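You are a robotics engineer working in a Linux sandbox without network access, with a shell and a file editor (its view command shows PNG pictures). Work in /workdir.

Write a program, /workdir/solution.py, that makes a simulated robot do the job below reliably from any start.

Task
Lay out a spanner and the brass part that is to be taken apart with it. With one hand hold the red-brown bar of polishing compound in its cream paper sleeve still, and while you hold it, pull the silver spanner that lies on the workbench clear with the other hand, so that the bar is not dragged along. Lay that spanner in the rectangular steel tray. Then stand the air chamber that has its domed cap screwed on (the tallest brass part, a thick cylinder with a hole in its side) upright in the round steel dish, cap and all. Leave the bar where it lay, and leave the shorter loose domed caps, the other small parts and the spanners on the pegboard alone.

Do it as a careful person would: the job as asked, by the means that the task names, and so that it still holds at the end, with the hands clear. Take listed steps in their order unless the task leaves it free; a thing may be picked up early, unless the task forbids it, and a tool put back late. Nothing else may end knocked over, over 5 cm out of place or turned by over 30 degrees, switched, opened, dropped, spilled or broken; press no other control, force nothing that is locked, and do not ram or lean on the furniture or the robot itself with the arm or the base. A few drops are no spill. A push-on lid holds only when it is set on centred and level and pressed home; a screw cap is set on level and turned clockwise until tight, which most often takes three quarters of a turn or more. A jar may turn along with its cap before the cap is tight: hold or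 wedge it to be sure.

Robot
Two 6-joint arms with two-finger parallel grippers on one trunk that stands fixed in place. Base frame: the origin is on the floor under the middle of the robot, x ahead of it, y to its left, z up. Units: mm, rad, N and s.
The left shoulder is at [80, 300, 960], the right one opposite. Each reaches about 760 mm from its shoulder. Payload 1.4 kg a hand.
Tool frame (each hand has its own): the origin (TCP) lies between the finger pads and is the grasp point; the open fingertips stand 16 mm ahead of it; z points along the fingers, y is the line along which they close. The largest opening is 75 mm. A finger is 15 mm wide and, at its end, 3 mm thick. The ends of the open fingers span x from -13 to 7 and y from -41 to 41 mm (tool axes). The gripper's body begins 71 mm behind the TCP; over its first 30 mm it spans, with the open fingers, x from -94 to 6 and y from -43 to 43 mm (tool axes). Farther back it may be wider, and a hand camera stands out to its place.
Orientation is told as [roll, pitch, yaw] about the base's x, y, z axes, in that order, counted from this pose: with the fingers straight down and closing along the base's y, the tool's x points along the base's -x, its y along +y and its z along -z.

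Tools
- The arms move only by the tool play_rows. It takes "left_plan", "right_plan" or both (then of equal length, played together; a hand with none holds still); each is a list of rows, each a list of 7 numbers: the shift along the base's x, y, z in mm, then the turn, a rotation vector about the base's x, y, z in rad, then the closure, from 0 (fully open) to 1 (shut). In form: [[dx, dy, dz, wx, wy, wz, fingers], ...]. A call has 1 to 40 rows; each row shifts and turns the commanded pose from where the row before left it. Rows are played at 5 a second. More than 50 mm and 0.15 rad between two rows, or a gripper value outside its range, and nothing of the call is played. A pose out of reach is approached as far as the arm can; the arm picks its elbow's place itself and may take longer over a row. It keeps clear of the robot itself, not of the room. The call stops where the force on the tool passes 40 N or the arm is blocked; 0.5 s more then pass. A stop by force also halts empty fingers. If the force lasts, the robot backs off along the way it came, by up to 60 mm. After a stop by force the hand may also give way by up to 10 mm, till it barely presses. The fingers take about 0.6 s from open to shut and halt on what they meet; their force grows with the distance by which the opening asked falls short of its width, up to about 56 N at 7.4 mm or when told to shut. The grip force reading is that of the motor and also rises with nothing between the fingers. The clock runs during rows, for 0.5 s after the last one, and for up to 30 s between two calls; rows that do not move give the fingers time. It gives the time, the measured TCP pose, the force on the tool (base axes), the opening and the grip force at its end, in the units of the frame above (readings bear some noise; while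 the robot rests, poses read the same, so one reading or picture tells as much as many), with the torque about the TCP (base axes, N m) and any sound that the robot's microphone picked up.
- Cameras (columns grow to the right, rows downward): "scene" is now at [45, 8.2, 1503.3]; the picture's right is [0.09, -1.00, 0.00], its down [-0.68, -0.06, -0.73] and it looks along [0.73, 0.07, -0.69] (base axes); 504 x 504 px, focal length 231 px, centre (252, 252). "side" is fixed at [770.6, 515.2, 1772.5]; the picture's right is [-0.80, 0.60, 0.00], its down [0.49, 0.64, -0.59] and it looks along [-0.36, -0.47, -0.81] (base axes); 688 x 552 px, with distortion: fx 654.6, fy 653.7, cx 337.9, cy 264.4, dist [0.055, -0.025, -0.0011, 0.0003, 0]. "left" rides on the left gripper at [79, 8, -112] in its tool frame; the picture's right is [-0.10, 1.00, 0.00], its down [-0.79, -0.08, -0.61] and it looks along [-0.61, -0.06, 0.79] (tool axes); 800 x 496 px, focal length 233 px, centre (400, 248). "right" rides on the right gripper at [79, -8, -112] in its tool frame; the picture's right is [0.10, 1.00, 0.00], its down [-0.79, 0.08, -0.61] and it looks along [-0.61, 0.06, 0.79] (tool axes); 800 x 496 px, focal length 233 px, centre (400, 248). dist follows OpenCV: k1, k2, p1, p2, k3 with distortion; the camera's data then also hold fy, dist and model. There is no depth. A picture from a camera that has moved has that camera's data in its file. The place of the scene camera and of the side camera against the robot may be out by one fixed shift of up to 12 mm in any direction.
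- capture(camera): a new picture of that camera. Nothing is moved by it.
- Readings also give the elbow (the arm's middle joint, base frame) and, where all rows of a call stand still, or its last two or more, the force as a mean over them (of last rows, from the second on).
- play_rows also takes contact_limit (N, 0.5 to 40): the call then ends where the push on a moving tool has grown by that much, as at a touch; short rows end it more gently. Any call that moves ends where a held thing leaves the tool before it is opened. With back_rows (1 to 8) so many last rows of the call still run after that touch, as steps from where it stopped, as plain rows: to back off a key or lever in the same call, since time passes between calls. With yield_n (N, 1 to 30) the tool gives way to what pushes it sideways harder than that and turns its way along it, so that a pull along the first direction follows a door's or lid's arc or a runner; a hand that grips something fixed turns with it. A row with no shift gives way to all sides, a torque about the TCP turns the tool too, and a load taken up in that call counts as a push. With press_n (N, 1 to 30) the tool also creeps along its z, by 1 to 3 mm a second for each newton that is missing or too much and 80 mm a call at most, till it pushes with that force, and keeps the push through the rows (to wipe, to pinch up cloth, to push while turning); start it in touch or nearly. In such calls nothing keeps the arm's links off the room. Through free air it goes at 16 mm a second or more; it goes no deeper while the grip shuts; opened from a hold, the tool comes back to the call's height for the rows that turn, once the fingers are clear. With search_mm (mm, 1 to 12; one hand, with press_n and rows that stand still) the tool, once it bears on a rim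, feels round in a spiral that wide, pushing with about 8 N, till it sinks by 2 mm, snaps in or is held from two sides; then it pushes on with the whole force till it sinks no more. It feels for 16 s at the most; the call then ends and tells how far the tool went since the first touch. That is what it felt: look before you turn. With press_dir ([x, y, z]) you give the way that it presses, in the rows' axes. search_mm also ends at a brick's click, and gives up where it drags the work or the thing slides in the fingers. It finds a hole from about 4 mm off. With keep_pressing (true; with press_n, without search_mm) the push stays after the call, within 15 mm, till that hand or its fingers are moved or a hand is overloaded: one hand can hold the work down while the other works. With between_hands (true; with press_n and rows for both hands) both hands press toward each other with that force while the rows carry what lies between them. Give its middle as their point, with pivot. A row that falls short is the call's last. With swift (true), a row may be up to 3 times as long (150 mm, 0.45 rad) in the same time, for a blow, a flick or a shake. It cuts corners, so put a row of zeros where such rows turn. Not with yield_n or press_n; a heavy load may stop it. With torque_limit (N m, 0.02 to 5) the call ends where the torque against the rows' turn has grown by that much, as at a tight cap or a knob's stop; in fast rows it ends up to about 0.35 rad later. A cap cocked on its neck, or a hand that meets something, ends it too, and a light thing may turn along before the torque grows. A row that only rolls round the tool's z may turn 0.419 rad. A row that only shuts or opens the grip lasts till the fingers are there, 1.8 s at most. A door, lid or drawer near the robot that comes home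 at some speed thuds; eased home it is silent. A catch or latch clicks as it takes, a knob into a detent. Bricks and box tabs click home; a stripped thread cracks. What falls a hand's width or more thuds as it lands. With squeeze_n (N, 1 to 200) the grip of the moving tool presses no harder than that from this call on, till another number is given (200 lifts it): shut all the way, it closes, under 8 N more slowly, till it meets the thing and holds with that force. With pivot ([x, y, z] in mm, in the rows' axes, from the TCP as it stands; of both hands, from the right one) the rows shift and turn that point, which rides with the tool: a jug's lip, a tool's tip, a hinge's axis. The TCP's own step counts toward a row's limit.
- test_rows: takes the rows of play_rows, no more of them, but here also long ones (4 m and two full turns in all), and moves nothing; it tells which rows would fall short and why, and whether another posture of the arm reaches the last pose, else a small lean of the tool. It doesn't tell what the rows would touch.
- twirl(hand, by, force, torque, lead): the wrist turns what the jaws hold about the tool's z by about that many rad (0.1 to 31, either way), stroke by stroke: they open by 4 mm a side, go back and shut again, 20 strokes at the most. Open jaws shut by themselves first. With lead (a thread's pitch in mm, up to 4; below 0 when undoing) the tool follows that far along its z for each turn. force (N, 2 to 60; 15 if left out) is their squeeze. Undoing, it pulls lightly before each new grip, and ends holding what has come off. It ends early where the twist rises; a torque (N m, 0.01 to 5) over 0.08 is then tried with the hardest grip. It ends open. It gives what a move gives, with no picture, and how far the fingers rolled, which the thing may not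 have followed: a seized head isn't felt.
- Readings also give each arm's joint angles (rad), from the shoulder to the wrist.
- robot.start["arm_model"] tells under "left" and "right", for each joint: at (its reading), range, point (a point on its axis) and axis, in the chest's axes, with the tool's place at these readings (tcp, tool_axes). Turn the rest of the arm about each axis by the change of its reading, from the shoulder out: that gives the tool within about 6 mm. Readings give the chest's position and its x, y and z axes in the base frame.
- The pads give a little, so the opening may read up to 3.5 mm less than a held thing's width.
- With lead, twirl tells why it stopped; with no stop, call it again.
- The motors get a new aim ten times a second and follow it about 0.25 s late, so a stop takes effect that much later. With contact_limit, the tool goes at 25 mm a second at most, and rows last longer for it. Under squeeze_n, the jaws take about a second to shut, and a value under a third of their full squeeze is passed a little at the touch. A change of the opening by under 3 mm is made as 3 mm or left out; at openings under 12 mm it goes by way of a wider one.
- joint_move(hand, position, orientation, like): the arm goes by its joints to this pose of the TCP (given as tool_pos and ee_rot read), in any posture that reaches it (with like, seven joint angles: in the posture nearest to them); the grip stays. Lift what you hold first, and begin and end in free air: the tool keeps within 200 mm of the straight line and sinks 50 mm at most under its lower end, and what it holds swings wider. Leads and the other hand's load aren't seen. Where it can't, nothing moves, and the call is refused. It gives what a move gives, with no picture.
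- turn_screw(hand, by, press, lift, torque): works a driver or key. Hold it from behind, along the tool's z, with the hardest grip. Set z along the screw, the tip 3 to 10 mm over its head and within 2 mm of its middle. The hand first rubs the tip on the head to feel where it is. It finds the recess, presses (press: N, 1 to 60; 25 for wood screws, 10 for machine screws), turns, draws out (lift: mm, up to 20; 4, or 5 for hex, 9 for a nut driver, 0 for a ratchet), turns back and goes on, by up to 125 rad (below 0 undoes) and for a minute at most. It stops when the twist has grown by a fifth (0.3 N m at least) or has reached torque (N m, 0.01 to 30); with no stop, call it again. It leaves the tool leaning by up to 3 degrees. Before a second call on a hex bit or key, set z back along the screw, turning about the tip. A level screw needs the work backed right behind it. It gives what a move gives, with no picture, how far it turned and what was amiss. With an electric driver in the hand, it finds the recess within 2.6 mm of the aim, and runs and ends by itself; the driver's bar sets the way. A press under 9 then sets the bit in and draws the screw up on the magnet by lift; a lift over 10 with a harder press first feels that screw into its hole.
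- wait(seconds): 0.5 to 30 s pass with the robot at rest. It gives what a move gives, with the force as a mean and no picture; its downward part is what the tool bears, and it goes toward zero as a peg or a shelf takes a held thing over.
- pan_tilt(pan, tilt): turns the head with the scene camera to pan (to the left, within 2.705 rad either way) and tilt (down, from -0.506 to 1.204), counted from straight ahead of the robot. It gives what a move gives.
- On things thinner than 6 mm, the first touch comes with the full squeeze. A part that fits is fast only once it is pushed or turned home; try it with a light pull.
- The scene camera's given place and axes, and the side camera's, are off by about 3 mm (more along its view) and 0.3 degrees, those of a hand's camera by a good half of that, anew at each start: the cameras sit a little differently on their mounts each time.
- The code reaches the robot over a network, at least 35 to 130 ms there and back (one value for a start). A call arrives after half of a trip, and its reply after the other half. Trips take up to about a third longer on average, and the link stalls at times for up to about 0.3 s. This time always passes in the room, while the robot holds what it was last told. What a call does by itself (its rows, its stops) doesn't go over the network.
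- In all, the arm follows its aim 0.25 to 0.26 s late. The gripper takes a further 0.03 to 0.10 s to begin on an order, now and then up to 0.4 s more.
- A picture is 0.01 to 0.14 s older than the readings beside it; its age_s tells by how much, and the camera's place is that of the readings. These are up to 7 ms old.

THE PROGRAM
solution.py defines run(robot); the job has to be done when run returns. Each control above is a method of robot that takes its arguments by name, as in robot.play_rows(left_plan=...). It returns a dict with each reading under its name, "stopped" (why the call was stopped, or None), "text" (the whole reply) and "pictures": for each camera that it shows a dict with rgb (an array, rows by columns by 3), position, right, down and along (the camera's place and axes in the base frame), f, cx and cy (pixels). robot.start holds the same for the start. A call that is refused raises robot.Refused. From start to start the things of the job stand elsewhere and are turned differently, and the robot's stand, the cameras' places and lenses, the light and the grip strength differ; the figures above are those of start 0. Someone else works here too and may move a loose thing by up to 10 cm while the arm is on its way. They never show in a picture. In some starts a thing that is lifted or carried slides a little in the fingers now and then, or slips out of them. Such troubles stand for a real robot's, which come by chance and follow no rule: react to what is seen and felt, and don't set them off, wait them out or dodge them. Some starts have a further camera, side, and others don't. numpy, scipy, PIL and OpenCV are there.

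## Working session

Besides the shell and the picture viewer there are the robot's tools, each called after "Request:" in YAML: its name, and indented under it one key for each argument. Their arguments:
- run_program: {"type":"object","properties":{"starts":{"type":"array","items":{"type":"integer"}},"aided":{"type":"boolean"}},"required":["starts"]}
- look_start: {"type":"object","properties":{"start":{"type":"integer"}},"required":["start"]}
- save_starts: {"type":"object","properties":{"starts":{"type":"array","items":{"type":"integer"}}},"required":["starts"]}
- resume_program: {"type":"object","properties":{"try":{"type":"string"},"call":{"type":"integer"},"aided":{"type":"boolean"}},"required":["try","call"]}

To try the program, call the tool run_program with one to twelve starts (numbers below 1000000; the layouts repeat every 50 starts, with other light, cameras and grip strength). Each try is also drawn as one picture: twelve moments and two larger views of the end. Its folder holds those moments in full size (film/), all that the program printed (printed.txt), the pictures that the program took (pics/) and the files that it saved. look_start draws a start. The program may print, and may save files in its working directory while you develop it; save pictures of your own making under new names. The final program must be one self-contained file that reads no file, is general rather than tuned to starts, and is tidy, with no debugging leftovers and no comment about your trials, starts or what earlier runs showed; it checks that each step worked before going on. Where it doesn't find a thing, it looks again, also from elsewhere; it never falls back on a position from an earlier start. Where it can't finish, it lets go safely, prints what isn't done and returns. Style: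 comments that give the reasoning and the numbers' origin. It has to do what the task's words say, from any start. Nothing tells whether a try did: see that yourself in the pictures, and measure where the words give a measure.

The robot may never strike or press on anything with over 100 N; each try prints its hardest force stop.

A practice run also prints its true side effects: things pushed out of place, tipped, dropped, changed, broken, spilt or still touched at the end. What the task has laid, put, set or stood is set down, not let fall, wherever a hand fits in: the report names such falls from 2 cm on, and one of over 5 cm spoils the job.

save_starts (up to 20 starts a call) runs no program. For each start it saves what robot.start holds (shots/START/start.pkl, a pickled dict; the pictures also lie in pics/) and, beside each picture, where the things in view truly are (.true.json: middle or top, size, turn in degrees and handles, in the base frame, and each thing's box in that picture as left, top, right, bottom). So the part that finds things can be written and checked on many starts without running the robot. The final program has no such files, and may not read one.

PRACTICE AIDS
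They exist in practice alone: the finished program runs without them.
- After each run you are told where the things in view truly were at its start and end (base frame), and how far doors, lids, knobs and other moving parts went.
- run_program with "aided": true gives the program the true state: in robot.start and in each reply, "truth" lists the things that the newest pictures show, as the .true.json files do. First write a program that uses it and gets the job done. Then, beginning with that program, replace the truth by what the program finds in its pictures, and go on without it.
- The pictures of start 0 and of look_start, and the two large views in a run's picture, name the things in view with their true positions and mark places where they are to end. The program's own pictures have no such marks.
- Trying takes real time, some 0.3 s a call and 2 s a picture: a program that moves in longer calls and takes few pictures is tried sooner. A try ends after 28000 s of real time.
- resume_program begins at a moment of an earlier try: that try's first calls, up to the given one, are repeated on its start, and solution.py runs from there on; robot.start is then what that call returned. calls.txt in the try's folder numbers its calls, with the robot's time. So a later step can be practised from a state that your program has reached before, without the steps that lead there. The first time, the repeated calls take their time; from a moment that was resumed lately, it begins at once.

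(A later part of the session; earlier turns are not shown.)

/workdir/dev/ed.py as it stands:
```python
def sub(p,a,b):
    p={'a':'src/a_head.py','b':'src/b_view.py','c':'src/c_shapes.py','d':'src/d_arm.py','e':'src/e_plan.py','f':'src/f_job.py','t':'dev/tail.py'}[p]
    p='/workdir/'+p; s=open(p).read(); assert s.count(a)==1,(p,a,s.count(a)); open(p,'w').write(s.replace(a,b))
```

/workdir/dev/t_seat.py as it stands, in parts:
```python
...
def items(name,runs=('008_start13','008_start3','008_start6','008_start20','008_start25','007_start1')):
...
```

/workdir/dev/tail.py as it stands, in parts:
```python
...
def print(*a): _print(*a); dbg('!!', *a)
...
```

```bash
cd /workdir && cat src/f_job.py
```

```text
# ---------------------------------------------------------------- the job

# From the lookouts, each of these scores lies between a thing's own and that of look-alikes.
SURE = {"bar": 0.3, "spanner": 0.27, "tray": 0.3, "dish": 0.2, "chamber": 0.13}
FAINT = 0.22        # close up, a thing's edges fit by 0.35 or more, and those of others by chance
TRIES = 12
# How far a held thing commonly sits from where it was aimed at: along its length, along the
# closing line, square to both, and askew about that last direction (rad).
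SEAT_PLAY = {"spanner": np.array([10, 3, 1.5, 0.05]), "chamber": np.array([10, 2, 7, 0.02])}


def lies_at(name, T, rest):
    """Whether a thing at T is down on what bears it at the pose rest, and stands as it should.
    Heights are known to about 5 mm, while a rim would keep it up by 18 at least."""
    rise = apply(T, SHAPES[name].solid) - apply(rest, SHAPES[name].solid)
    return (rise[:, 2].max() < 10 and dot(T[2, :3], rest[2, :3]) > np.cos(0.2)
            and np.hypot(*(place(T) - place(rest))[:2]) < 30)


class Job:
    def __init__(self, robot):
        self.robot = robot
        self.arms = [Arm(robot, hand) for hand in HANDS]
        self.room = Room(self.arms)
        self.things = self.room.things
        self.bench = None
        self.holder = None          # the arm that is holding the bar
        self.pulled = False         # whether the spanner has been pulled clear
        self.touched = set()        # what the fingers have been at, and may have upset
        self.placed = set()         # what has been set down in its home, not let fall into it

    # ------------------------------------------------------------ seeing

    def capture(self, camera):
        return View(self.robot.capture(camera=camera)["pictures"][camera])

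    def hide_arms(self, view, own=None):
        for arm in self.arms:
            parts = [carried(arm.tcp, part) for part in hand_parts(arm.opening)]
            parts = parts[:3] if arm is own else parts + arm.posture(arm.joints(arm.tcp))[1]
            for spheres in parts:
                view.hide(spheres)

    def hide_nearer(self, view, name):
        """Leave out the parts of other things that may cover the named one, such as a rim."""
        distances = {other: np.linalg.norm(self.room.solid(other) - place(view.camera), axis=1)
                     for other in self.things}
        for other in set(distances) - {name}:
            nearer = distances[other] < np.percentile(distances[name], 10)
            for sphere in swollen(self.room.solid(other)[nearer], 6):
                view.hide(sphere[None])

    def head_view(self):
        view = self.capture("scene")
        self.hide_arms(view)
        self.bench.learn_ground(view)
        return view

    def hand_view(self, arm):
        """A picture by the hand's camera, which also shows where the hand and its load are."""
        view = self.capture(arm.hand)
        mount = np.linalg.inv(arm.read) @ view.camera
        view.camera = arm.tcp @ mount
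        if arm.load:
            self.measure_seat(arm, view)
            view.hide(swollen(self.room.solid(arm.load), 0))
        self.hide_arms(view, arm)
        # A right match correlates by 0.45 to 0.9. Without one, the last correction stands.
        for guess in (np.zeros(6), None) if arm.spin.any() else (None,):
            fix, match = self.bench.register(view, place(arm.tcp), guess)
            if match > 0.4:
                arm.is_truly_at(moved(arm.tcp, fix[:3], fix[3:]))
            view.camera = arm.tcp @ mount
            if match > 0.4:
                break
        self.bench.learn_ground(view)
        return view

    def measure_seat(self, arm, view):
        """Find how the load sits in the fingers, where it may have slid or swung."""
        # The fingers cover the spanner's far end, but the chamber shows well against them.
        for part in hand_parts(arm.opening)[2 * (arm.load == "chamber"):3]:
            view.hide(carried(arm.tcp, part))
        self.hide_nearer(view, arm.load)
        shape, pinch, play = SHAPES[arm.load], GRIPS[arm.load].pinch, SEAT_PLAY[arm.load]
        along = axes(arm.first_seat) @ shape.lengthwise
        directions = np.array([along, EY, np.cross(along, EY)])
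        last_along = axes(arm.seat) @ shape.lengthwise
        last_swing = np.arctan2(np.cross(along, last_along)[1], dot(along, last_along))

        def seats(rows):
            turned = pose(pinch, about(EY, rows[:, 4]) @ about(directions[2], rows[:, 3]))
            return turned @ pose(rows[:, :3] @ directions - pinch) @ arm.first_seat

        def merit(rows, slack):
            # A swing toward the camera barely shows, so it is believed only on good evidence.
            # Seen end on, a shape would fit any one sharp edge, so swings end at 0.55 rad.
            doubt = (0.02 * abs(rows[:, :4] / play).sum(1) + (abs(rows[:, 4]) > 0.55)
                     + np.minimum(abs(rows[:, 4] - last_swing) / 2, 0.1))
            return likeness(shape, [view], arm.tcp @ seats(rows), slack) - doubt

        # Glints run along both things and make false peaks, so several are climbed.
        slides = np.transpose(combinations(np.arange(-36, 37, 2), [0], [0], [0],
                                           np.linspace(-0.51, 0.51, 35)))
        peaks = []
        for deep, askew in ((0, 0), (1, 0), (-1, 0), (2, 0), (-2, 0), (0, 1.5), (0, -1.5)):
            rows = slides + np.r_[(0, 0, deep, askew) * play, 0]
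            peaks.append(climb(merit, rows[merit(rows, 1.5).argmax()],
                               np.diag([1.5, 1, 1.5, 0.025, 0.025]), (1.5, 0.8, 0.3)))
        seat = seats(np.array(peaks))[merit(np.array(peaks), 0.3).argmax()]
        if likeness(shape, [view], (arm.tcp @ seat)[None], 0.3)[0] > FAINT:
            arm.seat = seat

    def may_be_anywhere(self, name):
        """What the fingers have been at may have been dropped or upset."""
        return name in self.touched and name in HOMES

    def shape_of(self, name):
        shape = SHAPES[name]
        return shape.lying_on(self.room.relief(name)) if self.may_be_anywhere(name) else shape

    def look(self, arm, name):
        """Find the named thing anew from close by. It is a setback if it isn't where it was."""
        view, shape, before = self.hand_view(arm), SHAPES[name], self.things[name]
        self.hide_nearer(view, name)
        if sample(view.free, view.project(apply(before, shape.points))).mean() < 0.4:
            return

        def credit(sighting):
            # Close up, steel mirrors the dark gripper, so colours count for less than edges.
            return sighting.edges + sighting.score / 2

        # Someone may have moved the thing by 100 mm.
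        found = polish(shape, [view], before, doubt=0.005)
        rival = max(search(self.shape_of(name), [view], before, (100, 100), self.bench.vacant),
                    key=credit)
        if credit(rival) > 1.2 * credit(found):
            found = rival
        if found.edges < FAINT:
            raise Setback(f"the {name} isn't where it was")
        self.things[name] = found.pose
        shift, spin = apart(before, found.pose)
        if shift > 20 or spin > 0.2:
            raise Setback(f"the {name} has moved")

    def spot(self, name, views, thorough):
        """Whether the views show the named thing; its pose is then noted."""
        def credit(sighting):
            off = {other: apart(T, sighting.pose)[0] for other, T in self.things.items()}
            # The tray could pass for the dish, but their middles can't be closer than 130 mm.
            if name == "dish" and off.get("tray", np.inf) < 100:
                return 0
            # The known place has the benefit of the doubt, and only the fingers send things far.
            shift = off.get(name, 0)
            return sighting.score * (1.15 if shift < 8 and name in off else
                                     1 if shift < 130 or self.may_be_anywhere(name) else 0.6)

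        shape, middle = self.shape_of(name), pose((530, 0, BENCH))
        ways_up = [middle] + [middle @ TOPPLED] * (name == "chamber" and name in self.touched)
        found = [polish(SHAPES[name], views, self.things[name])] if name in self.things else []
        for first in range(len(views) if thorough else 1):
            for way_up in ways_up:
                found += search(shape, views[first:] + views[:first], way_up, (220, 600),
                                self.bench.vacant)
            # A bare pass is accepted only once every view has had its say.
            best = max(found, key=credit)
            if credit(best) > SURE[name] * (1 if first == len(views) - 1 else 1.5):
                self.things[name] = best.pose
                return True
        return False

    def find(self, wanted, views=()):
        """Find all things anew from the lookouts, and look from further in and further out while
        one of the wanted is missing. An arm that holds something stays where it is."""
        views = list(views)
        missing = [name for name in SHAPES if name not in self.placed.difference(wanted)
                   and not any(arm.load == name for arm in self.arms)
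                   and not (self.holder and name == "bar")]
        for distance in (300, 140, 480):
            lookers = [arm for arm in self.arms if arm is not self.holder]
            for arm in lookers:
                if not arm.load:
                    self.travel(arm, self.lookout(arm, distance))
            views = (views or [self.head_view()]) + [self.hand_view(arm) for arm in lookers]
            missing = [name for name in missing if not self.spot(name, views, name in wanted)]
            missing = [name for name in missing if name in wanted]
            if not missing:
                return views
        raise NoRoom(f"the {missing[0]} is nowhere to be seen")

    def survey(self):
        """Map the bench with the arms out of the way, and find all that is on it."""
        for arm in self.arms:
            # The hands may start as low as the bench top, just before its edge.
            arm.line_to(moved(arm.tcp, (1015 - place(arm.tcp)[2]) * UP), 40)
            aside = pose((190, 570 * arm.side, 1040), leaning(65 * arm.side, 12))
            arm.follow(arm.posture(np.linspace(*arm.joints(np.array([arm.tcp, aside])), 300))[0], 40)
        self.robot.pan_tilt(pan=0, tilt=0.45)
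        view = self.capture("scene")
        self.bench = BenchMap(view)
        views = self.find(SHAPES, [view])
        known = [self.room.solid(name) for name in SHAPES]
        self.bench.rule_out_the_rest(known)
        self.room.clutter = cKDTree(self.bench.clutter(views, known))
        self.room.front_edge = np.percentile(self.bench.cells[self.bench.bare][:, 0], 0.5)

    def is_home(self, name):
        return name in self.placed and lies_at(name, self.things[name], self.room.rests(name)[0])

    # ------------------------------------------------------------ moving

    @staticmethod
    def lookout(arm, distance=300):
        """High enough to be clear of everything; the camera then sees most of the bench."""
        return pose((430, distance * arm.side, 1100), leaning(0, 28))

    def travel(self, arm, goal):
        shift, spin = apart(arm.tcp, goal)
        if shift > 20 or spin > 0.1:
            arm.follow(self.room.path(arm, goal), 22 if arm.load else 32)

    # ------------------------------------------------------------ handling

    def take(self, arm, name, grip):
        grips = GRIPS[name]

        def target():
            return self.things[name] @ grips.poses[grip]

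        self.room.tried.append(target())
        arm.set_fingers(self.room.opening(name))
        self.travel(arm, backed_off(target(), grips.stand_off))
        self.look(arm, name)
        way = way_out(target())
        arm.align(target(), way, 6)
        self.touched.add(name)
        if arm.descend(target(), way, 24) > 34:
            raise Setback(f"something is in the way to the {name}")
        self.look(arm, name)
        arm.align(target(), way, 3)
        # The low things need the fingertips right down on what they lie on, which is felt for.
        if arm.descend(target(), way, 0 if name == "chamber" else -12) > 8:
            raise Setback(f"the fingers don't get down to the {name}")
        if (grips.poses[grip] != grips.held[grip]).any():
            # Another 7 N or so keep them there while they swivel it.
            arm.play(np.tile(np.r_[-6 * way, 0, 0, 0], (3, 1)))
        self.placed.discard(name)
        arm.set_fingers(0, grips.squeeze)
        if not grips.widths[0] < arm.opening < grips.widths[1]:
            raise Setback(f"the fingers missed the {name}")
        if name in HOMES:
            # The fingers centre the thing between them, but not in their own plane.
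            miss = place(np.linalg.inv(target()) @ arm.tcp) * (1, 0, 1)
            arm.load = name
            arm.seat = arm.first_seat = moved(np.linalg.inv(grips.held[grip]), -miss)

    def let_go(self, arm, name):
        arm.load = None
        arm.set_fingers(max(self.room.opening(name), arm.opening))
        arm.withdraw(way_out(arm.tcp), GRIPS[name].stand_off)

    def hold_bar(self):
        holder, grip = self.room.share_out()
        self.take(holder, "bar", grip)
        self.holder = holder

    def bar_is_held(self):
        if self.holder:
            self.holder.note(self.robot.wait(seconds=0.5))
        return self.holder and self.holder.opening > GRIPS["bar"].widths[0]

    def release_bar(self):
        if self.holder:
            holder, self.holder = self.holder, None
            self.let_go(holder, "bar")
            self.travel(holder, self.lookout(holder))

    def pull_clear(self, arm):
        """Draw the spanner away from the bar with the fingertips just off the bench."""
        if not self.bar_is_held():
            self.let_go(arm, "spanner")
            raise Setback("the bar is no longer held")
        arm.withdraw(UP, 12)
        arm.line_to(self.room.pull_goal(arm), 12)

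    def lift(self, arm):
        """Raise the load to the height at which it is carried, just over the rims."""
        arm.withdraw(UP, GRIPS[arm.load].lift - SHAPES[arm.load].underside(arm.tcp @ arm.seat))

    def fetch(self, name):
        """Take the thing up with the arm that suits best, which is returned."""
        bar_needed = name == "spanner" and not self.pulled
        if bar_needed and not self.holder:
            self.hold_bar()
        # Even once the spanner is clear, the bar is kept hold of unless that hand does far better.
        costs = {arm: self.room.bringing(arm, name, arm is self.holder) + 3 * (arm is self.holder)
                 for arm in self.arms if not (bar_needed and arm is self.holder)}
        arm = min(costs, key=lambda a: costs[a].min())
        if np.isinf(costs[arm].min()):
            raise NoRoom(f"there is no grip that would bring the {name} to the {HOMES[name]}")
        if arm is self.holder:
            self.release_bar()
        self.take(arm, name, costs[arm].argmin())
        if bar_needed:
            self.pull_clear(arm)
        self.lift(arm)
        return arm

    def put(self, arm):
        """Set the load down in its home or, if this grip can't, where it can be taken anew."""
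        name = arm.load
        grips, home, rests = GRIPS[name], HOMES[name], RESTS[name]
        self.pulled = True
        self.hand_view(arm)
        grip = np.linalg.inv(arm.seat)
        costs = self.room.strain(arm, name, self.things[home] @ rests @ grip)
        if np.isinf(costs.min()):
            home, (rests, onward) = None, self.room.waysides(name)
            costs = (self.room.strain(arm, name, rests @ grip) + onward
                     + np.linalg.norm(place(rests) - place(arm.tcp), axis=1) / 100)
        if np.isinf(costs.min(initial=np.inf)):
            raise NoRoom(f"there is no room to set the {name} down")

        def rest():
            return self.things.get(home, pose()) @ rests[costs.argmin()]

        def target():
            return rest() @ np.linalg.inv(arm.seat)

        self.room.tried.append(target())
        self.travel(arm, moved(target(), (grips.lift + 5) * UP))
        for tolerance, until in ((4, grips.lift - 15), (1.5, -15)):
            if home:
                self.look(arm, home)
            else:
                self.hand_view(arm)
            arm.align(target(), UP, tolerance)
            left = arm.descend(target(), UP, until)
        self.hand_view(arm)
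        if left < until + 2 or not lies_at(name, arm.tcp @ arm.seat, rest()):
            raise Setback(f"the {name} has not come to rest")
        # Taking the push off first keeps the opening fingers from dragging the tray.
        arm.play([np.r_[8 * UP, 0, 0, 0]])
        self.things[name] = moved(rest(), (place(arm.tcp @ arm.seat) - place(rest())) * (1, 1, 0))
        if home:
            self.placed.add(name)
        self.let_go(arm, name)
        self.look(arm, name)
        self.travel(arm, self.lookout(arm))

    # ------------------------------------------------------------ the course of the job

    def recover(self, name, setback):
        """Get the hands clear of the bench, and take stock anew."""
        for arm in self.arms:
            if arm.load and arm.opening > EMPTY:
                self.lift(arm)
            elif arm is not self.holder:
                arm.load = None
                if place(arm.tcp)[2] < BENCH + 110:
                    self.let_go(arm, name)
        no_room, crowded = isinstance(setback, NoRoom), isinstance(setback, Crowded)
        self.room.berth = max(self.room.berth + 8 * crowded - 4 * no_room, 15)
        self.room.narrowing += 12 * no_room
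        if no_room or (crowded and self.pulled) or not self.bar_is_held():
            self.release_bar()
        self.find([name, HOMES[name]] + ["bar"] * (not self.pulled))

    def bring_home(self, name):
        setback, self.room.narrowing = None, 0
        for _ in range(TRIES):
            try:
                if setback:
                    self.recover(name, setback)
                    setback = None
                if not self.is_home(name):
                    self.put(next((a for a in self.arms if a.load), None) or self.fetch(name))
                if self.is_home(name):
                    self.release_bar()
                    return
            except Setback as trouble:
                print(f"Trying again: {trouble}.")
                setback = trouble
        raise GiveUp(setback or f"the {name} doesn't stay as it is put")

    def leave(self):
        """Let go of whatever is still held, once something bears it, and get the hands clear."""
        regardless = suppress(Setback, self.robot.Refused)
        for arm in self.arms:
            with regardless:
                if arm.load:
                    arm.descend(moved(arm.tcp, -300 * UP), UP, 0)
            with regardless:
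                if arm.load or place(arm.tcp)[2] < BENCH + 110:
                    self.let_go(arm, arm.load or "bar")
            with regardless:
                self.travel(arm, self.lookout(arm))


def run(robot):
    job = Job(robot)
    try:
        job.survey()
        job.bring_home("spanner")
        with suppress(Setback):
            job.find([])
        job.bring_home("chamber")
        print("Done: the spanner lies in the tray and the chamber stands in the dish.")
    except (Setback, GiveUp, robot.Refused) as reason:
        job.leave()
        undone = [f"the {name} is not in the {home}"
                  for name, home in HOMES.items() if not job.is_home(name)]
        print(f"Not done, as {reason}: {' and '.join(undone)}.")
```

```bash
cd /workdir/dev && cat fallen.py tail.py x_chamber.py x_drop_common.py x_truth_chamber.py build.sh
```

```text
# data set of fallen chambers: registered views with ground, true pose, other things
from data import *
import os,re
def true_chamber(T,off):
    c=np.array(T['air chamber']['centre'],float); ax=unit(np.array(T['domed cap']['centre'])-c)
    return pose(c+off-21*ax,turn(unit(np.cross(UP,ax))*np.arccos(min(ax[2],1))))
def build(d):
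    C=pickle.load(open(d+'/calls.pkl','rb')); VV={r['n']:r for r in pickle.load(open(d+'/views.pkl','rb'))}
    log=open(d+'/log.txt').read(); things={}
    for m in re.finditer(r'found (\w+) \[([^\]]*)\] y(-?\d+)',log):
        things.setdefault(m[1],pose(np.array(m[2].split(),float),about(UP,np.radians(float(m[3])))))
    first=next(i for i,c in enumerate(C) if c[0]=='capture'); T={}; out=[]; seen=[]; off=None; read={}
    for i,(k,a,r) in enumerate(C):
        for t in r.get('truth') or []: T[t['name']]=t
        if off is None and i>=first+4: off=(place(things['dish'])-T['steel parts dish']['centre'])*(1,1,0)
        if k!='capture' or off is None or T['air chamber']['tilt']<30: continue
        P=true_chamber(T,off); now=dict(things); now['dish']=pose(np.r_[np.array(T['steel parts dish']['centre'])[:2]+off[:2],BENCH])
        if a['camera']=='scene':
            if any(np.linalg.norm(place(P)-s)<3 for s in seen) or P[2,3]>925 or i+2 not in VV: continue
            seen.append(place(P)); ns=[i,i+1,i+2]
        elif i in VV and VV[i]['held'] is None and VV[i]['tcp'][2,3]<1050 and P[2,3]<925 and len(out)<9: ns=[i]
        else: continue
        out.append(dict(tag=d[-3:]+'#%d'%i,true=P,things=now,first=things,scene=C[first][2]['pictures']['scene'],
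            reply=r if len(ns)>1 else None,pics=[(C[n][2]['pictures'][C[n][1]['camera']],VV.get(n)) for n in ns]))
        if len(ns)>1: out[-1]['reply']={k:v for k,v in r.items() if k!='pictures'}
    return out
def cases(*pats):
    for p in pats:
      for d in sorted(glob.glob('/workdir/runs/'+p+'*')):
        if not os.path.exists(d+'/views.pkl'): continue
        f='/workdir/dev/cache/fallen_'+d.split('/')[-1]+'.pkl'
        if not os.path.exists(f): pickle.dump(build(d),open(f,'wb'))
        L=pickle.load(open(f,'rb'))
        if not L: continue
        class R: start=next(c['reply'] for c in L if c['reply'])
        job=Job(R()); job.bench=BenchMap(View(L[0]['scene'])); job.touched.add('chamber')
        job.bench.rule_out_the_rest([apply(T,SHAPES[n].solid) for n,T in L[0]['first'].items()])
        for c in L:
            job.things.update(c['things']); V=[]
            for pic,rec in c['pics']:
                v=View(pic)
                if rec: v.camera=rec['camera']; v.free=np.float32(rec['free'])
                else:
                    for a in job.arms: a.note(c['reply'])
                    job.hide_arms(v)
                job.bench.learn_ground(v); V.append(v)
            yield c['tag'],job,V,c['true']
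if __name__=='__main__':
    ims=[]; S=SHAPES['chamber']
    for tag,job,V,T in cases(*sys.argv[1:]):
        f=polish(S,V,T,.01); s='%s z%.0f e%.2f s%.2f'%(tag,T[2,3],f.edges,f.score)
        for v in V[:2]:
            F=S.facing(f.pose[None],place(v.camera))[0]; g=sample(v.ground,BenchMap.cell_of(place(F)[None]))[0]
            for P in (S.patches[0][0],S.patches[1][0]):
                uv=v.project(apply(F,P)); fr=sample(v.free,uv)>.9
                if fr.sum()>2: s+=' %s'%np.median(sample(v.colour,uv)[fr]-g,0)
            s+=' |'
            im=crop(v,S,[f.pose],k=2,pad=15)
            if im.size: ims.append(cv2.resize(im,None,fx=190/max(im.shape),fy=190/max(im.shape)))
        print(s)
    save('/tmp/o.png',tile(ims,8))


# ======================= dev only =======================
import pickle as _pk, time as _tm, traceback as _tb, sys as _sys
np.set_printoptions(precision=1, suppress=True, linewidth=200)
_LOG = open('log.txt', 'w', buffering=1); _CALLS = []; _N = [0]; _T0 = _tm.time()
def dbg(*a): _LOG.write(' '.join(map(str, a))+'\n')
_NAMES = {'bar':'bar of polishing compound','spanner':'13 mm spanner','tray':'steel parts tray','dish':'steel parts dish','chamber':'air chamber'}
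class _Rec:
    def __init__(s, r): s.r = r; s.start = r.start; s.Refused = r.Refused; _CALLS.append(('start', {}, r.start)); s.truth = {}
    def __getattr__(s, n):
        f = getattr(s.r, n)
        def g(**k):
            r = f(**k); _CALLS.append((n, k, r))
            for t in r.get('truth') or []: s.truth[t['name']] = t
            if n == 'play_rows':
                h = 'left' if 'left_plan' in k else 'right'; rows = np.array(k[h+'_plan'])
                ex = {a: b for a, b in r.items() if 'hand' in a}
                dbg('   #%d %s n%d d%s %s-> %s F%s op%.1f g%.0f %s %s' % (len(_CALLS)-1, h[0], len(rows), rows[:, :3].sum(0), {a: b for a, b in k.items() if 'plan' not in a} or '', np.array(r[h+'_tool_pos']), np.array(r[h+'_force']), r[h+'_opening'], r[h+'_grasp_force'], r['stopped'] or '', ex or ''))
            return r
        return g
def _wrap(cls, name, after=None):
    f = getattr(cls, name)
    def g(self, *a, **k):
        d = ' '.join(getattr(x, 'hand', None) or (str(place(x)) if isinstance(x, np.ndarray) and x.shape == (4, 4) else str(x)[:20]) for x in a)
        if not after: dbg('%4.0fs' % (_tm.time()-_T0), name, d)
        r = f(self, *a, **k)
        if after: after(self, a, r)
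        return r
    setattr(cls, name, g)
_VIEWS = []; _M = [0]
def _true(name):
    t = _JOB[0].truth.get(_NAMES.get(name))
    return 'true %s y%.0f t%.0f' % (np.array(t['centre']), t['yaw'], t['tilt']) if t else ''
def _show(name, T):
    a = T[:3, 0] if SHAPES[name].period else T[:3, 2]
    return '%s %s y%.0f t%.0f' % (name, place(T), np.degrees(np.arctan2(a[1], a[0])), np.degrees(np.arccos(np.clip(T[2, 2], -1, 1))))
def _after_reg(b, a, r): _M[0] = r[1]
_wrap(BenchMap, 'register', _after_reg)
def _after_view(job, a, v):
    arm = a[0]; v.n = len(_CALLS)-1; v.held = (arm.load, arm.tcp @ arm.seat) if arm.load else None; v.tcp = arm.tcp; _VIEWS.append(v); v.found = []
    while len(_VIEWS) > 2: _draw(_VIEWS.pop(0))
    s = ''
    if arm.load:
        d = step_to(arm.first_seat, arm.seat)
        s = ' load %s sc %.2f slip %s %.0f %s' % (_show(*v.held), _SS[0], d[:3], np.degrees(d[4]), _true(arm.load))
    dbg('  view #%d %s m%.2f %s %s' % (v.n, arm.hand[0], _M[0], arm.shift, np.degrees(arm.spin)) + s)
_wrap(Job, 'hand_view', _after_view)
_SS = [0]; _ms = Job.measure_seat
def _ms2(job, arm, view):
    _ms(job, arm, view); _SS[0] = likeness(SHAPES[arm.load], [view], (arm.tcp @ arm.seat)[None], .3)[0]
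Job.measure_seat = _ms2
_look = Job.look
def _look2(job, arm, name):
    try: _look(job, arm, name)
    finally:
        v = _VIEWS[-1]; T = job.things[name]; v.found.append((SHAPES[name], T)); S = SHAPES[name]
        dbg('  look %s edge %.2f col %.2f free %.2f' % (_show(name, T), likeness(S, [v], T[None], .25)[0], colour_fit(S, [v], T[None])[0], sample(v.free, v.project(apply(T, S.points))).mean()), _true(name))
Job.look = _look2
_spot = Job.spot
def _spot2(job, name, views, thorough):
    r = _spot(job, name, views, thorough); S = SHAPES[name]
    if name in job.things:
        T = job.things[name]; e = likeness(S, views, T[None], .25)[0]
        dbg('  %s %s edge %.2f score %.2f' % ('found' if r else 'MISSING', _show(name, T), e, e*colour_fit(S, views, T[None])[0]), _true(name))
        for v in views:
            if hasattr(v, 'found') and r: v.found.append((S, T))
    else: dbg('  MISSING', name)
    return r
Job.spot = _spot2
_wrap(Arm, 'descend', lambda j, a, r: dbg('  descended to %+.1f (until %d), off line %.1f' % (r, a[2], apart(j.tcp, moved(a[0], r*a[1]))[0])))
_take = Job.take
def _take2(job, arm, name, i):
    G = GRIPS[name].poses[i]; e = Rotation.from_matrix(axes(G)@DOWN).as_euler('ZXY', degrees=True)
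    dbg('  grip u%.0f z%.0f yaw%.0f tilt%.0f pitch%.0f' % ((G@[-3, 0, 12, 1])[0], G[2, 3], e[0], e[1], -e[2]))
    _take(job, arm, name, i); dbg('  gripped %.1f' % arm.opening)
Job.take = _take2
for _n in DEV_WRAP: _wrap(Job, _n)
_GAP = {}; _J = [None, None]; _init = Job.__init__
def _init2(job, robot): _init(job, robot); _J[0] = job
Job.__init__ = _init2
_take3 = Job.take
def _take4(job, arm, name, i): arm.target = name; _take3(job, arm, name, i)
Job.take = _take4
def _after_play(arm, a, r):
    job = _J[0]; S = arm.spheres(arm.joints(arm.tcp), arm.opening)
    g = {n: gap_to_points(S, cKDTree(job.room.solid(n))) for n in job.things if n != getattr(arm, 'target', None)}
    g['clutter'] = gap_to_points(S, job.room.clutter) + 8; g['arm'] = job.room.gap_to_arm(S, job.room.other(arm)) + job.room.berth - 25
    for k, x in g.items():
        if x < _GAP.get(k, (99,))[0]: _GAP[k] = (float(x), len(_CALLS)-1)
_wrap(Arm, 'play', _after_play)
import builtins as _bi
_print = _bi.print
def print(*a): _print(*a); dbg('!!', *a)
_JOB = [None]; _run = run
def _draw(v):
    im = np.clip(np.exp(v.log)-8, 0, 255).astype(np.uint8)
    im[cv2.morphologyEx(np.uint8(v.free), cv2.MORPH_GRADIENT, disc(1)) > 0] = (0, 0, 255)
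    for shape, T in v.found + ([(SHAPES[v.held[0]], v.held[1])] if v.held else []):
        P, _, f = shape.contour(T[None], place(v.camera), 1)
        for u in v.project(P[0][f[0]])+.5:
            if 0 <= u[0] < im.shape[1] and 0 <= u[1] < im.shape[0]: im[int(u[1]), int(u[0])] = (255, 0, 255)
    cv2.putText(im, '#%d' % v.n, (5, 25), 0, .8, (255, 255, 0), 2)
    cv2.imwrite('v%03d.png' % v.n, np.ascontiguousarray(im[..., ::-1]))
    _DONE.append(dict(n=v.n, camera=v.camera, free=np.uint8(v.free), tcp=v.tcp, held=v.held, found=[T for _, T in v.found]))
_DONE = []
def run(robot):
    _JOB[0] = _Rec(robot)
    try: _run(_JOB[0])
    except Exception:
        dbg(_tb.format_exc()[-700:]); _print(_tb.format_exc()[-200:])
    for v in _VIEWS: _draw(v)
    _pk.dump(_CALLS, open('calls.pkl', 'wb'))
    _pk.dump(_DONE, open('views.pkl', 'wb'))
    import resource
    dbg('done %.0fs %dMB' % (_tm.time()-_T0, resource.getrusage(0).ru_maxrss/1000), 'gaps', {k: (round(g), n) for k, (g, n) in _GAP.items() if g < 10})

# experiment: chamber step only
_bh = Job.bring_home
def _bh2(job, name):
    if name == 'spanner': job.pulled = True; return
    _bh(job, name)
Job.bring_home = _bh2
_RNG = np.random.default_rng(); _DROPS = [0]; _ARMED = [False]
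_play0 = Arm.play
def _play1(arm, steps, closures=None, **o):
    if _ARMED[0] and arm.load == DROP_WHAT and closures is None and len(steps) >= 3:
        _ARMED[0] = False; _DROPS[0] += 1
        k = max(int(_RNG.uniform(*DROP_SHARE)*len(steps)), 1); steps = np.pad(steps, ((0, 3), (0, 0)))[:k+2]
        dbg('  DROP at row', k); load, arm.load = arm.load, None
        _play0(arm, steps, [1]*k+[1-(arm.opening+14)/75]*2); arm.load = load
        return _play0(arm, np.zeros((5, 6)), [1]*5)
    _play0(arm, steps, closures, **o)
Arm.play = _play1
_put0 = Job.put
def _put1(job, arm):
    _ARMED[0] = arm.load == DROP_WHAT and _DROPS[0] < DROP_COUNT; _put0(job, arm)
Job.put = _put1
_OFF = [None]
def _true_chamber(job):
    T = _JOB[0].truth; c = np.array(T['air chamber']['centre'], float); ax = unit(np.array(T['domed cap']['centre'])-c)
    off = (place(job.things['dish'])-T['steel parts dish']['centre'])*(1, 1, 0)
    if T['air chamber']['tilt'] < 3: ax = UP
    return pose(c+off-21*ax, turn(unit(np.cross(UP, ax))*np.arccos(min(ax[2], 1))))
_spot0 = Job.spot
def _spot1(job, name, views, thorough):
    if name == 'chamber' and _DROPS[0]:
        job.things[name] = _true_chamber(job); dbg('  TRUTH', _show(name, job.things[name])); return True
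    return _spot0(job, name, views, thorough) if not _DROPS[0] or name == 'dish' else True
Job.spot = _spot1
_look0 = Job.look
def _look1(job, arm, name):
    if name == 'chamber' and _DROPS[0]:
        job.hand_view(arm); T = _true_chamber(job); job.things[name] = polish(SHAPES[name], [_VIEWS[-1]], T, .03).pose; _VIEWS[-1].found.append((SHAPES[name], job.things[name])); dbg('  TRUTH', _show(name, T), _show(name, job.things[name]))
    else: _look0(job, arm, name)
Job.look = _look1
#!/bin/bash
# build.sh [final]
cd /workdir
cat src/*.py > solution.py
if [ "$1" != final ]; then
  echo "DEV_WRAP = [n for n in 'survey travel take hold_bar release_bar put pull_clear recover find leave'.split() if hasattr(Job, n)]" >> solution.py
  cat dev/tail.py >> solution.py
  [ -n "$1" ] && cat "$1" >> solution.py
fi
python -m py_compile solution.py && echo built $(wc -l < solution.py) lines
```

```bash
cd /workdir/dev && export OMP_NUM_THREADS=1 OPENBLAS_NUM_THREADS=1 && cat ed.py data.py && python - <<'E'
from ed import sub
sub('f','''                print(f"Trying again: {trouble}.")
                setback = trouble
''','''                print(f"Trying again: {trouble}.")
                setback = trouble.with_traceback(None)      # the traceback would pin its pictures
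''')
s=open('fallen.py').read()
s=s.replace("        for t in r.get('truth') or []: T[t['name']]=t\n","        for t in r.get('truth') or []: T[t['name']]=t\n        if 'left_tool_pos' in r: read={k:v for k,v in r.items() if k not in ('pictures','truth')}\n")
s=s.replace("reply=r if len(ns)>1 else None,","reply=read,").replace("        if len(ns)>1: out[-1]['reply']={k:v for k,v in r.items() if k!='pictures'}\n","")
open('fallen.py','w').write(s)
E
rm -f cache/fallen_*; ./build.sh final; python fallen.py 018_start51 019
```

```text
def sub(p,a,b):
    p={'a':'src/a_head.py','b':'src/b_view.py','c':'src/c_shapes.py','d':'src/d_arm.py','e':'src/e_plan.py','f':'src/f_job.py','t':'dev/tail.py'}[p]
    p='/workdir/'+p; s=open(p).read(); assert s.count(a)==1,(p,a,s.count(a)); open(p,'w').write(s.replace(a,b))
import sys,time,pickle,json; sys.path.insert(0,'/workdir/dev')
from load import load; load()
from sol import *
np.set_printoptions(precision=2,suppress=True,linewidth=190)
N={'bar':'bar of polishing compound','spanner':'13 mm spanner','tray':'steel parts tray','dish':'steel parts dish','chamber':'air chamber'}
def truth(s):
    T={}
    for c in ('scene','left','right','side'):
        try:
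            for t in json.load(open(f'/workdir/shots/{s%50}/pics/000_{c}.true.json'))['things']: T.setdefault(t['name'],t)
        except FileNotFoundError: pass
    out={}
    for n,k in N.items():
        t=T.get(k) or T.get({'tray':'parts tray','dish':'dish'}.get(n)); c=t.get('centre') or t['top']
        out[n]=pose((c[0],c[1],BENCH),about(UP,np.radians(t['yaw'])))
    return out
def save(f,im): cv2.imwrite(f,np.ascontiguousarray(im[...,::-1]))
def tile(ims,n):
    h=max(i.shape[0] for i in ims); w=max(i.shape[1] for i in ims)
    ims=[cv2.copyMakeBorder(i,0,h-i.shape[0],0,w-i.shape[1],0) for i in ims]
    while len(ims)%n: ims.append(np.zeros_like(ims[0]))
    return np.vstack([np.hstack(ims[i:i+n]) for i in range(0,len(ims),n)])
def rgb(v): return np.clip(np.exp(v.log)-8,0,255).astype(np.uint8)
def draw(im,v,shape,T,col=(255,0,255),k=1):
    P,_,f=shape.contour(T[None],place(v.camera),1)
    for u in (v.project(P[0][f[0]])+.5)*k:
        if 0<=u[0]<im.shape[1] and 0<=u[1]<im.shape[0]: im[int(u[1]),int(u[0])]=col
def views(s):
    L=pickle.load(open(f'/workdir/runs/005_start{s}/log.pkl','rb'))
    v0=View(L[0]); v0.tag='scene'; M=BenchMap(v0); out=[v0]
    for c in L[2:]:
        v=View(c); v.tag=c['tag']; v.cam=c['cam']; m=np.ones(v.free.shape,np.uint8)
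        cv2.fillPoly(m,[np.array([[335,200],[350,200],[350,330],[455,330],[455,200],[475,200],[600,320],[530,496],[280,496],[200,330]])],0); v.free*=m
        v.fix,v.match=M.register(v,np.array(c['read'][c['cam']+'_tool_pos'])); out.append(v)
    return M,out
import glob
def runviews(run):
    d=glob.glob('/workdir/runs/'+run+'*')[0]; C=pickle.load(open(d+'/calls.pkl','rb')); out={}
    for r in pickle.load(open(d+'/views.pkl','rb')):
        rep=C[r['n']][2]; cam=C[r['n']][1]['camera']; v=View(rep['pictures'][cam]); v.as_read=v.camera; v.camera=r['camera']; v.free=np.float32(r['free']); v.tcp=r['tcp']; v.held=r['held']; v.found=r['found']; v.truth={t['name']:t for t in rep.get('truth') or []}; v.cam=cam; v.n=r['n']; out[r['n']]=v
    return C,out
def crop(v,shape,Ts,k=3,pad=25,cols=((255,0,255),(0,255,0),(0,255,255))):
    im=cv2.resize((255*(rgb(v)/255.)**.7).astype(np.uint8),None,fx=k,fy=k,interpolation=cv2.INTER_CUBIC)
    for T,c in zip(Ts,cols):
        P,_,f=shape.contour(T[None],place(v.camera),1)
        for u in (v.project(P[0][f[0]])+.5)*k: cv2.circle(im,(int(u[0]),int(u[1])),1,c,-1)
    uv=v.project(apply(Ts[0],shape.solid)); a=np.maximum(uv.min(0)-pad,0).astype(int)*k; b=(uv.max(0)+pad).astype(int)*k
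    return im[a[1]:b[1],a[0]:b[0]]
built 1597 lines
t51#32 z906 e0.32 s0.11 [0.25 0.09 0.  ] [ 0.31  0.09 -0.07] | [ 0.14  0.04 -0.04] [ 0.11  0.06 -0.03] |
t51#43 z906 e0.00 s0.00 |
t51#53 z906 e0.00 s0.00 |
t51#63 z906 e0.00 s0.00 |
t51#73 z906 e0.00 s0.00 |
t51#83 z906 e0.00 s0.00 |
t51#93 z906 e0.00 s0.00 |
t51#103 z906 e0.00 s0.00 |
t51#113 z906 e0.06 s0.00 |
119#32 z895 e0.34 s0.08 [0.47 0.04 0.05] [ 0.62  0.07 -0.01] | [ 0.19  0.06 -0.01] [0.59 0.05 0.03] |
119#37 z895 e0.31 s0.00 [0.58 0.05 0.04] [0.44 0.1  0.07] |
119#43 z895 e0.30 s0.00 [0.55 0.13 0.02] [1.05 0.16 0.09] |
120#32 z895 e0.33 s0.04 [ 0.48 -0.01 -0.08] [ 0.3   0.05 -0.05] | [ 0.14 -0.01 -0.06] [ 0.34  0.04 -0.  ] |
120#37 z895 e0.37 s0.08 [ 0.46 -0.   -0.08] [0.39 0.02 0.  ] |
120#42 z895 e0.30 s0.01 [ 0.21 -0.   -0.06] [ 0.1   0.06 -0.  ] |
121#33 z907 e0.25 s0.03 [ 0.35  0.06 -0.06] [ 0.45  0.08 -0.07] | [0.16 0.06 0.08] [0.12 0.1  0.1 ] |
121#38 z907 e0.40 s0.12 [-0.    0.01  0.03] [0.05 0.06 0.04] |
121#45 z908 e0.43 s0.12 [0.25 0.07 0.06] [-0.01  0.09  0.04] |
121#64 z909 e0.15 s0.00 [ 0.69  0.06 -0.1 ] [ 0.47  0.11 -0.08] | |
121#72 z909 e0.48 s0.00 [ 0.68  0.06 -0.06] [ 0.7   0.05 -0.04] |
121#77 z909 e0.44 s0.01 [0.33 0.05 0.03] [0.33 0.08 0.04] |
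122#34 z908 e0.31 s0.05 [ 0.56  0.03 -0.02] [0.55 0.07 0.01] | [0.32 0.09 0.2 ] [0.27 0.14 0.29] |
122#39 z908 e0.37 s0.04 [0.71 0.07 0.11] [0.07 0.28 0.21] |
122#44 z908 e0.28 s0.00 [1.02 0.08 0.13] [0.69 0.27 0.3 ] |
122#54 z909 e0.24 s0.03 [0.4  0.04 0.03] [0.5  0.11 0.14] | [ 0.46 -0.02  0.04] [0.24 0.05 0.1 ] |
122#59 z909 e0.47 s0.09 [-0.09  0.06  0.1 ] [0.15 0.03 0.06] |
122#64 z909 e0.33 s0.00 [ 1.59  0.05 -0.07] [ 1.1  -0.06 -0.26] |
125#36 z895 e0.36 s0.11 [0.26 0.04 0.06] [0.34 0.04 0.01] | [ 0.14  0.03 -0.07] [ 0.45  0.   -0.01] |
125#41 z895 e0.34 s0.00 [ 0.46  0.02 -0.06] [0.49 0.02 0.03] |
125#47 z895 e0.28 s0.00 [0.56 0.11 0.02] [1.   0.11 0.05] |
125#61 z895 e0.34 s0.01 [ 0.48  0.01 -0.05] [0.5  0.02 0.02] |
125#66 z895 e0.31 s0.00 [0.47 0.1  0.01] [0.91 0.1  0.06] |
125#81 z895 e0.34 s0.01 [ 0.38  0.02 -0.05] [0.58 0.01 0.01] |
125#86 z895 e0.35 s0.02 [ 0.62  0.07 -0.05] [0.08 0.12 0.13] |
125#104 z895 e0.33 s0.00 [ 0.48  0.02 -0.07] [0.51 0.02 0.03] |
125#109 z895 e0.33 s0.00 [0.54 0.09 0.01] [1.07 0.09 0.05] |
```

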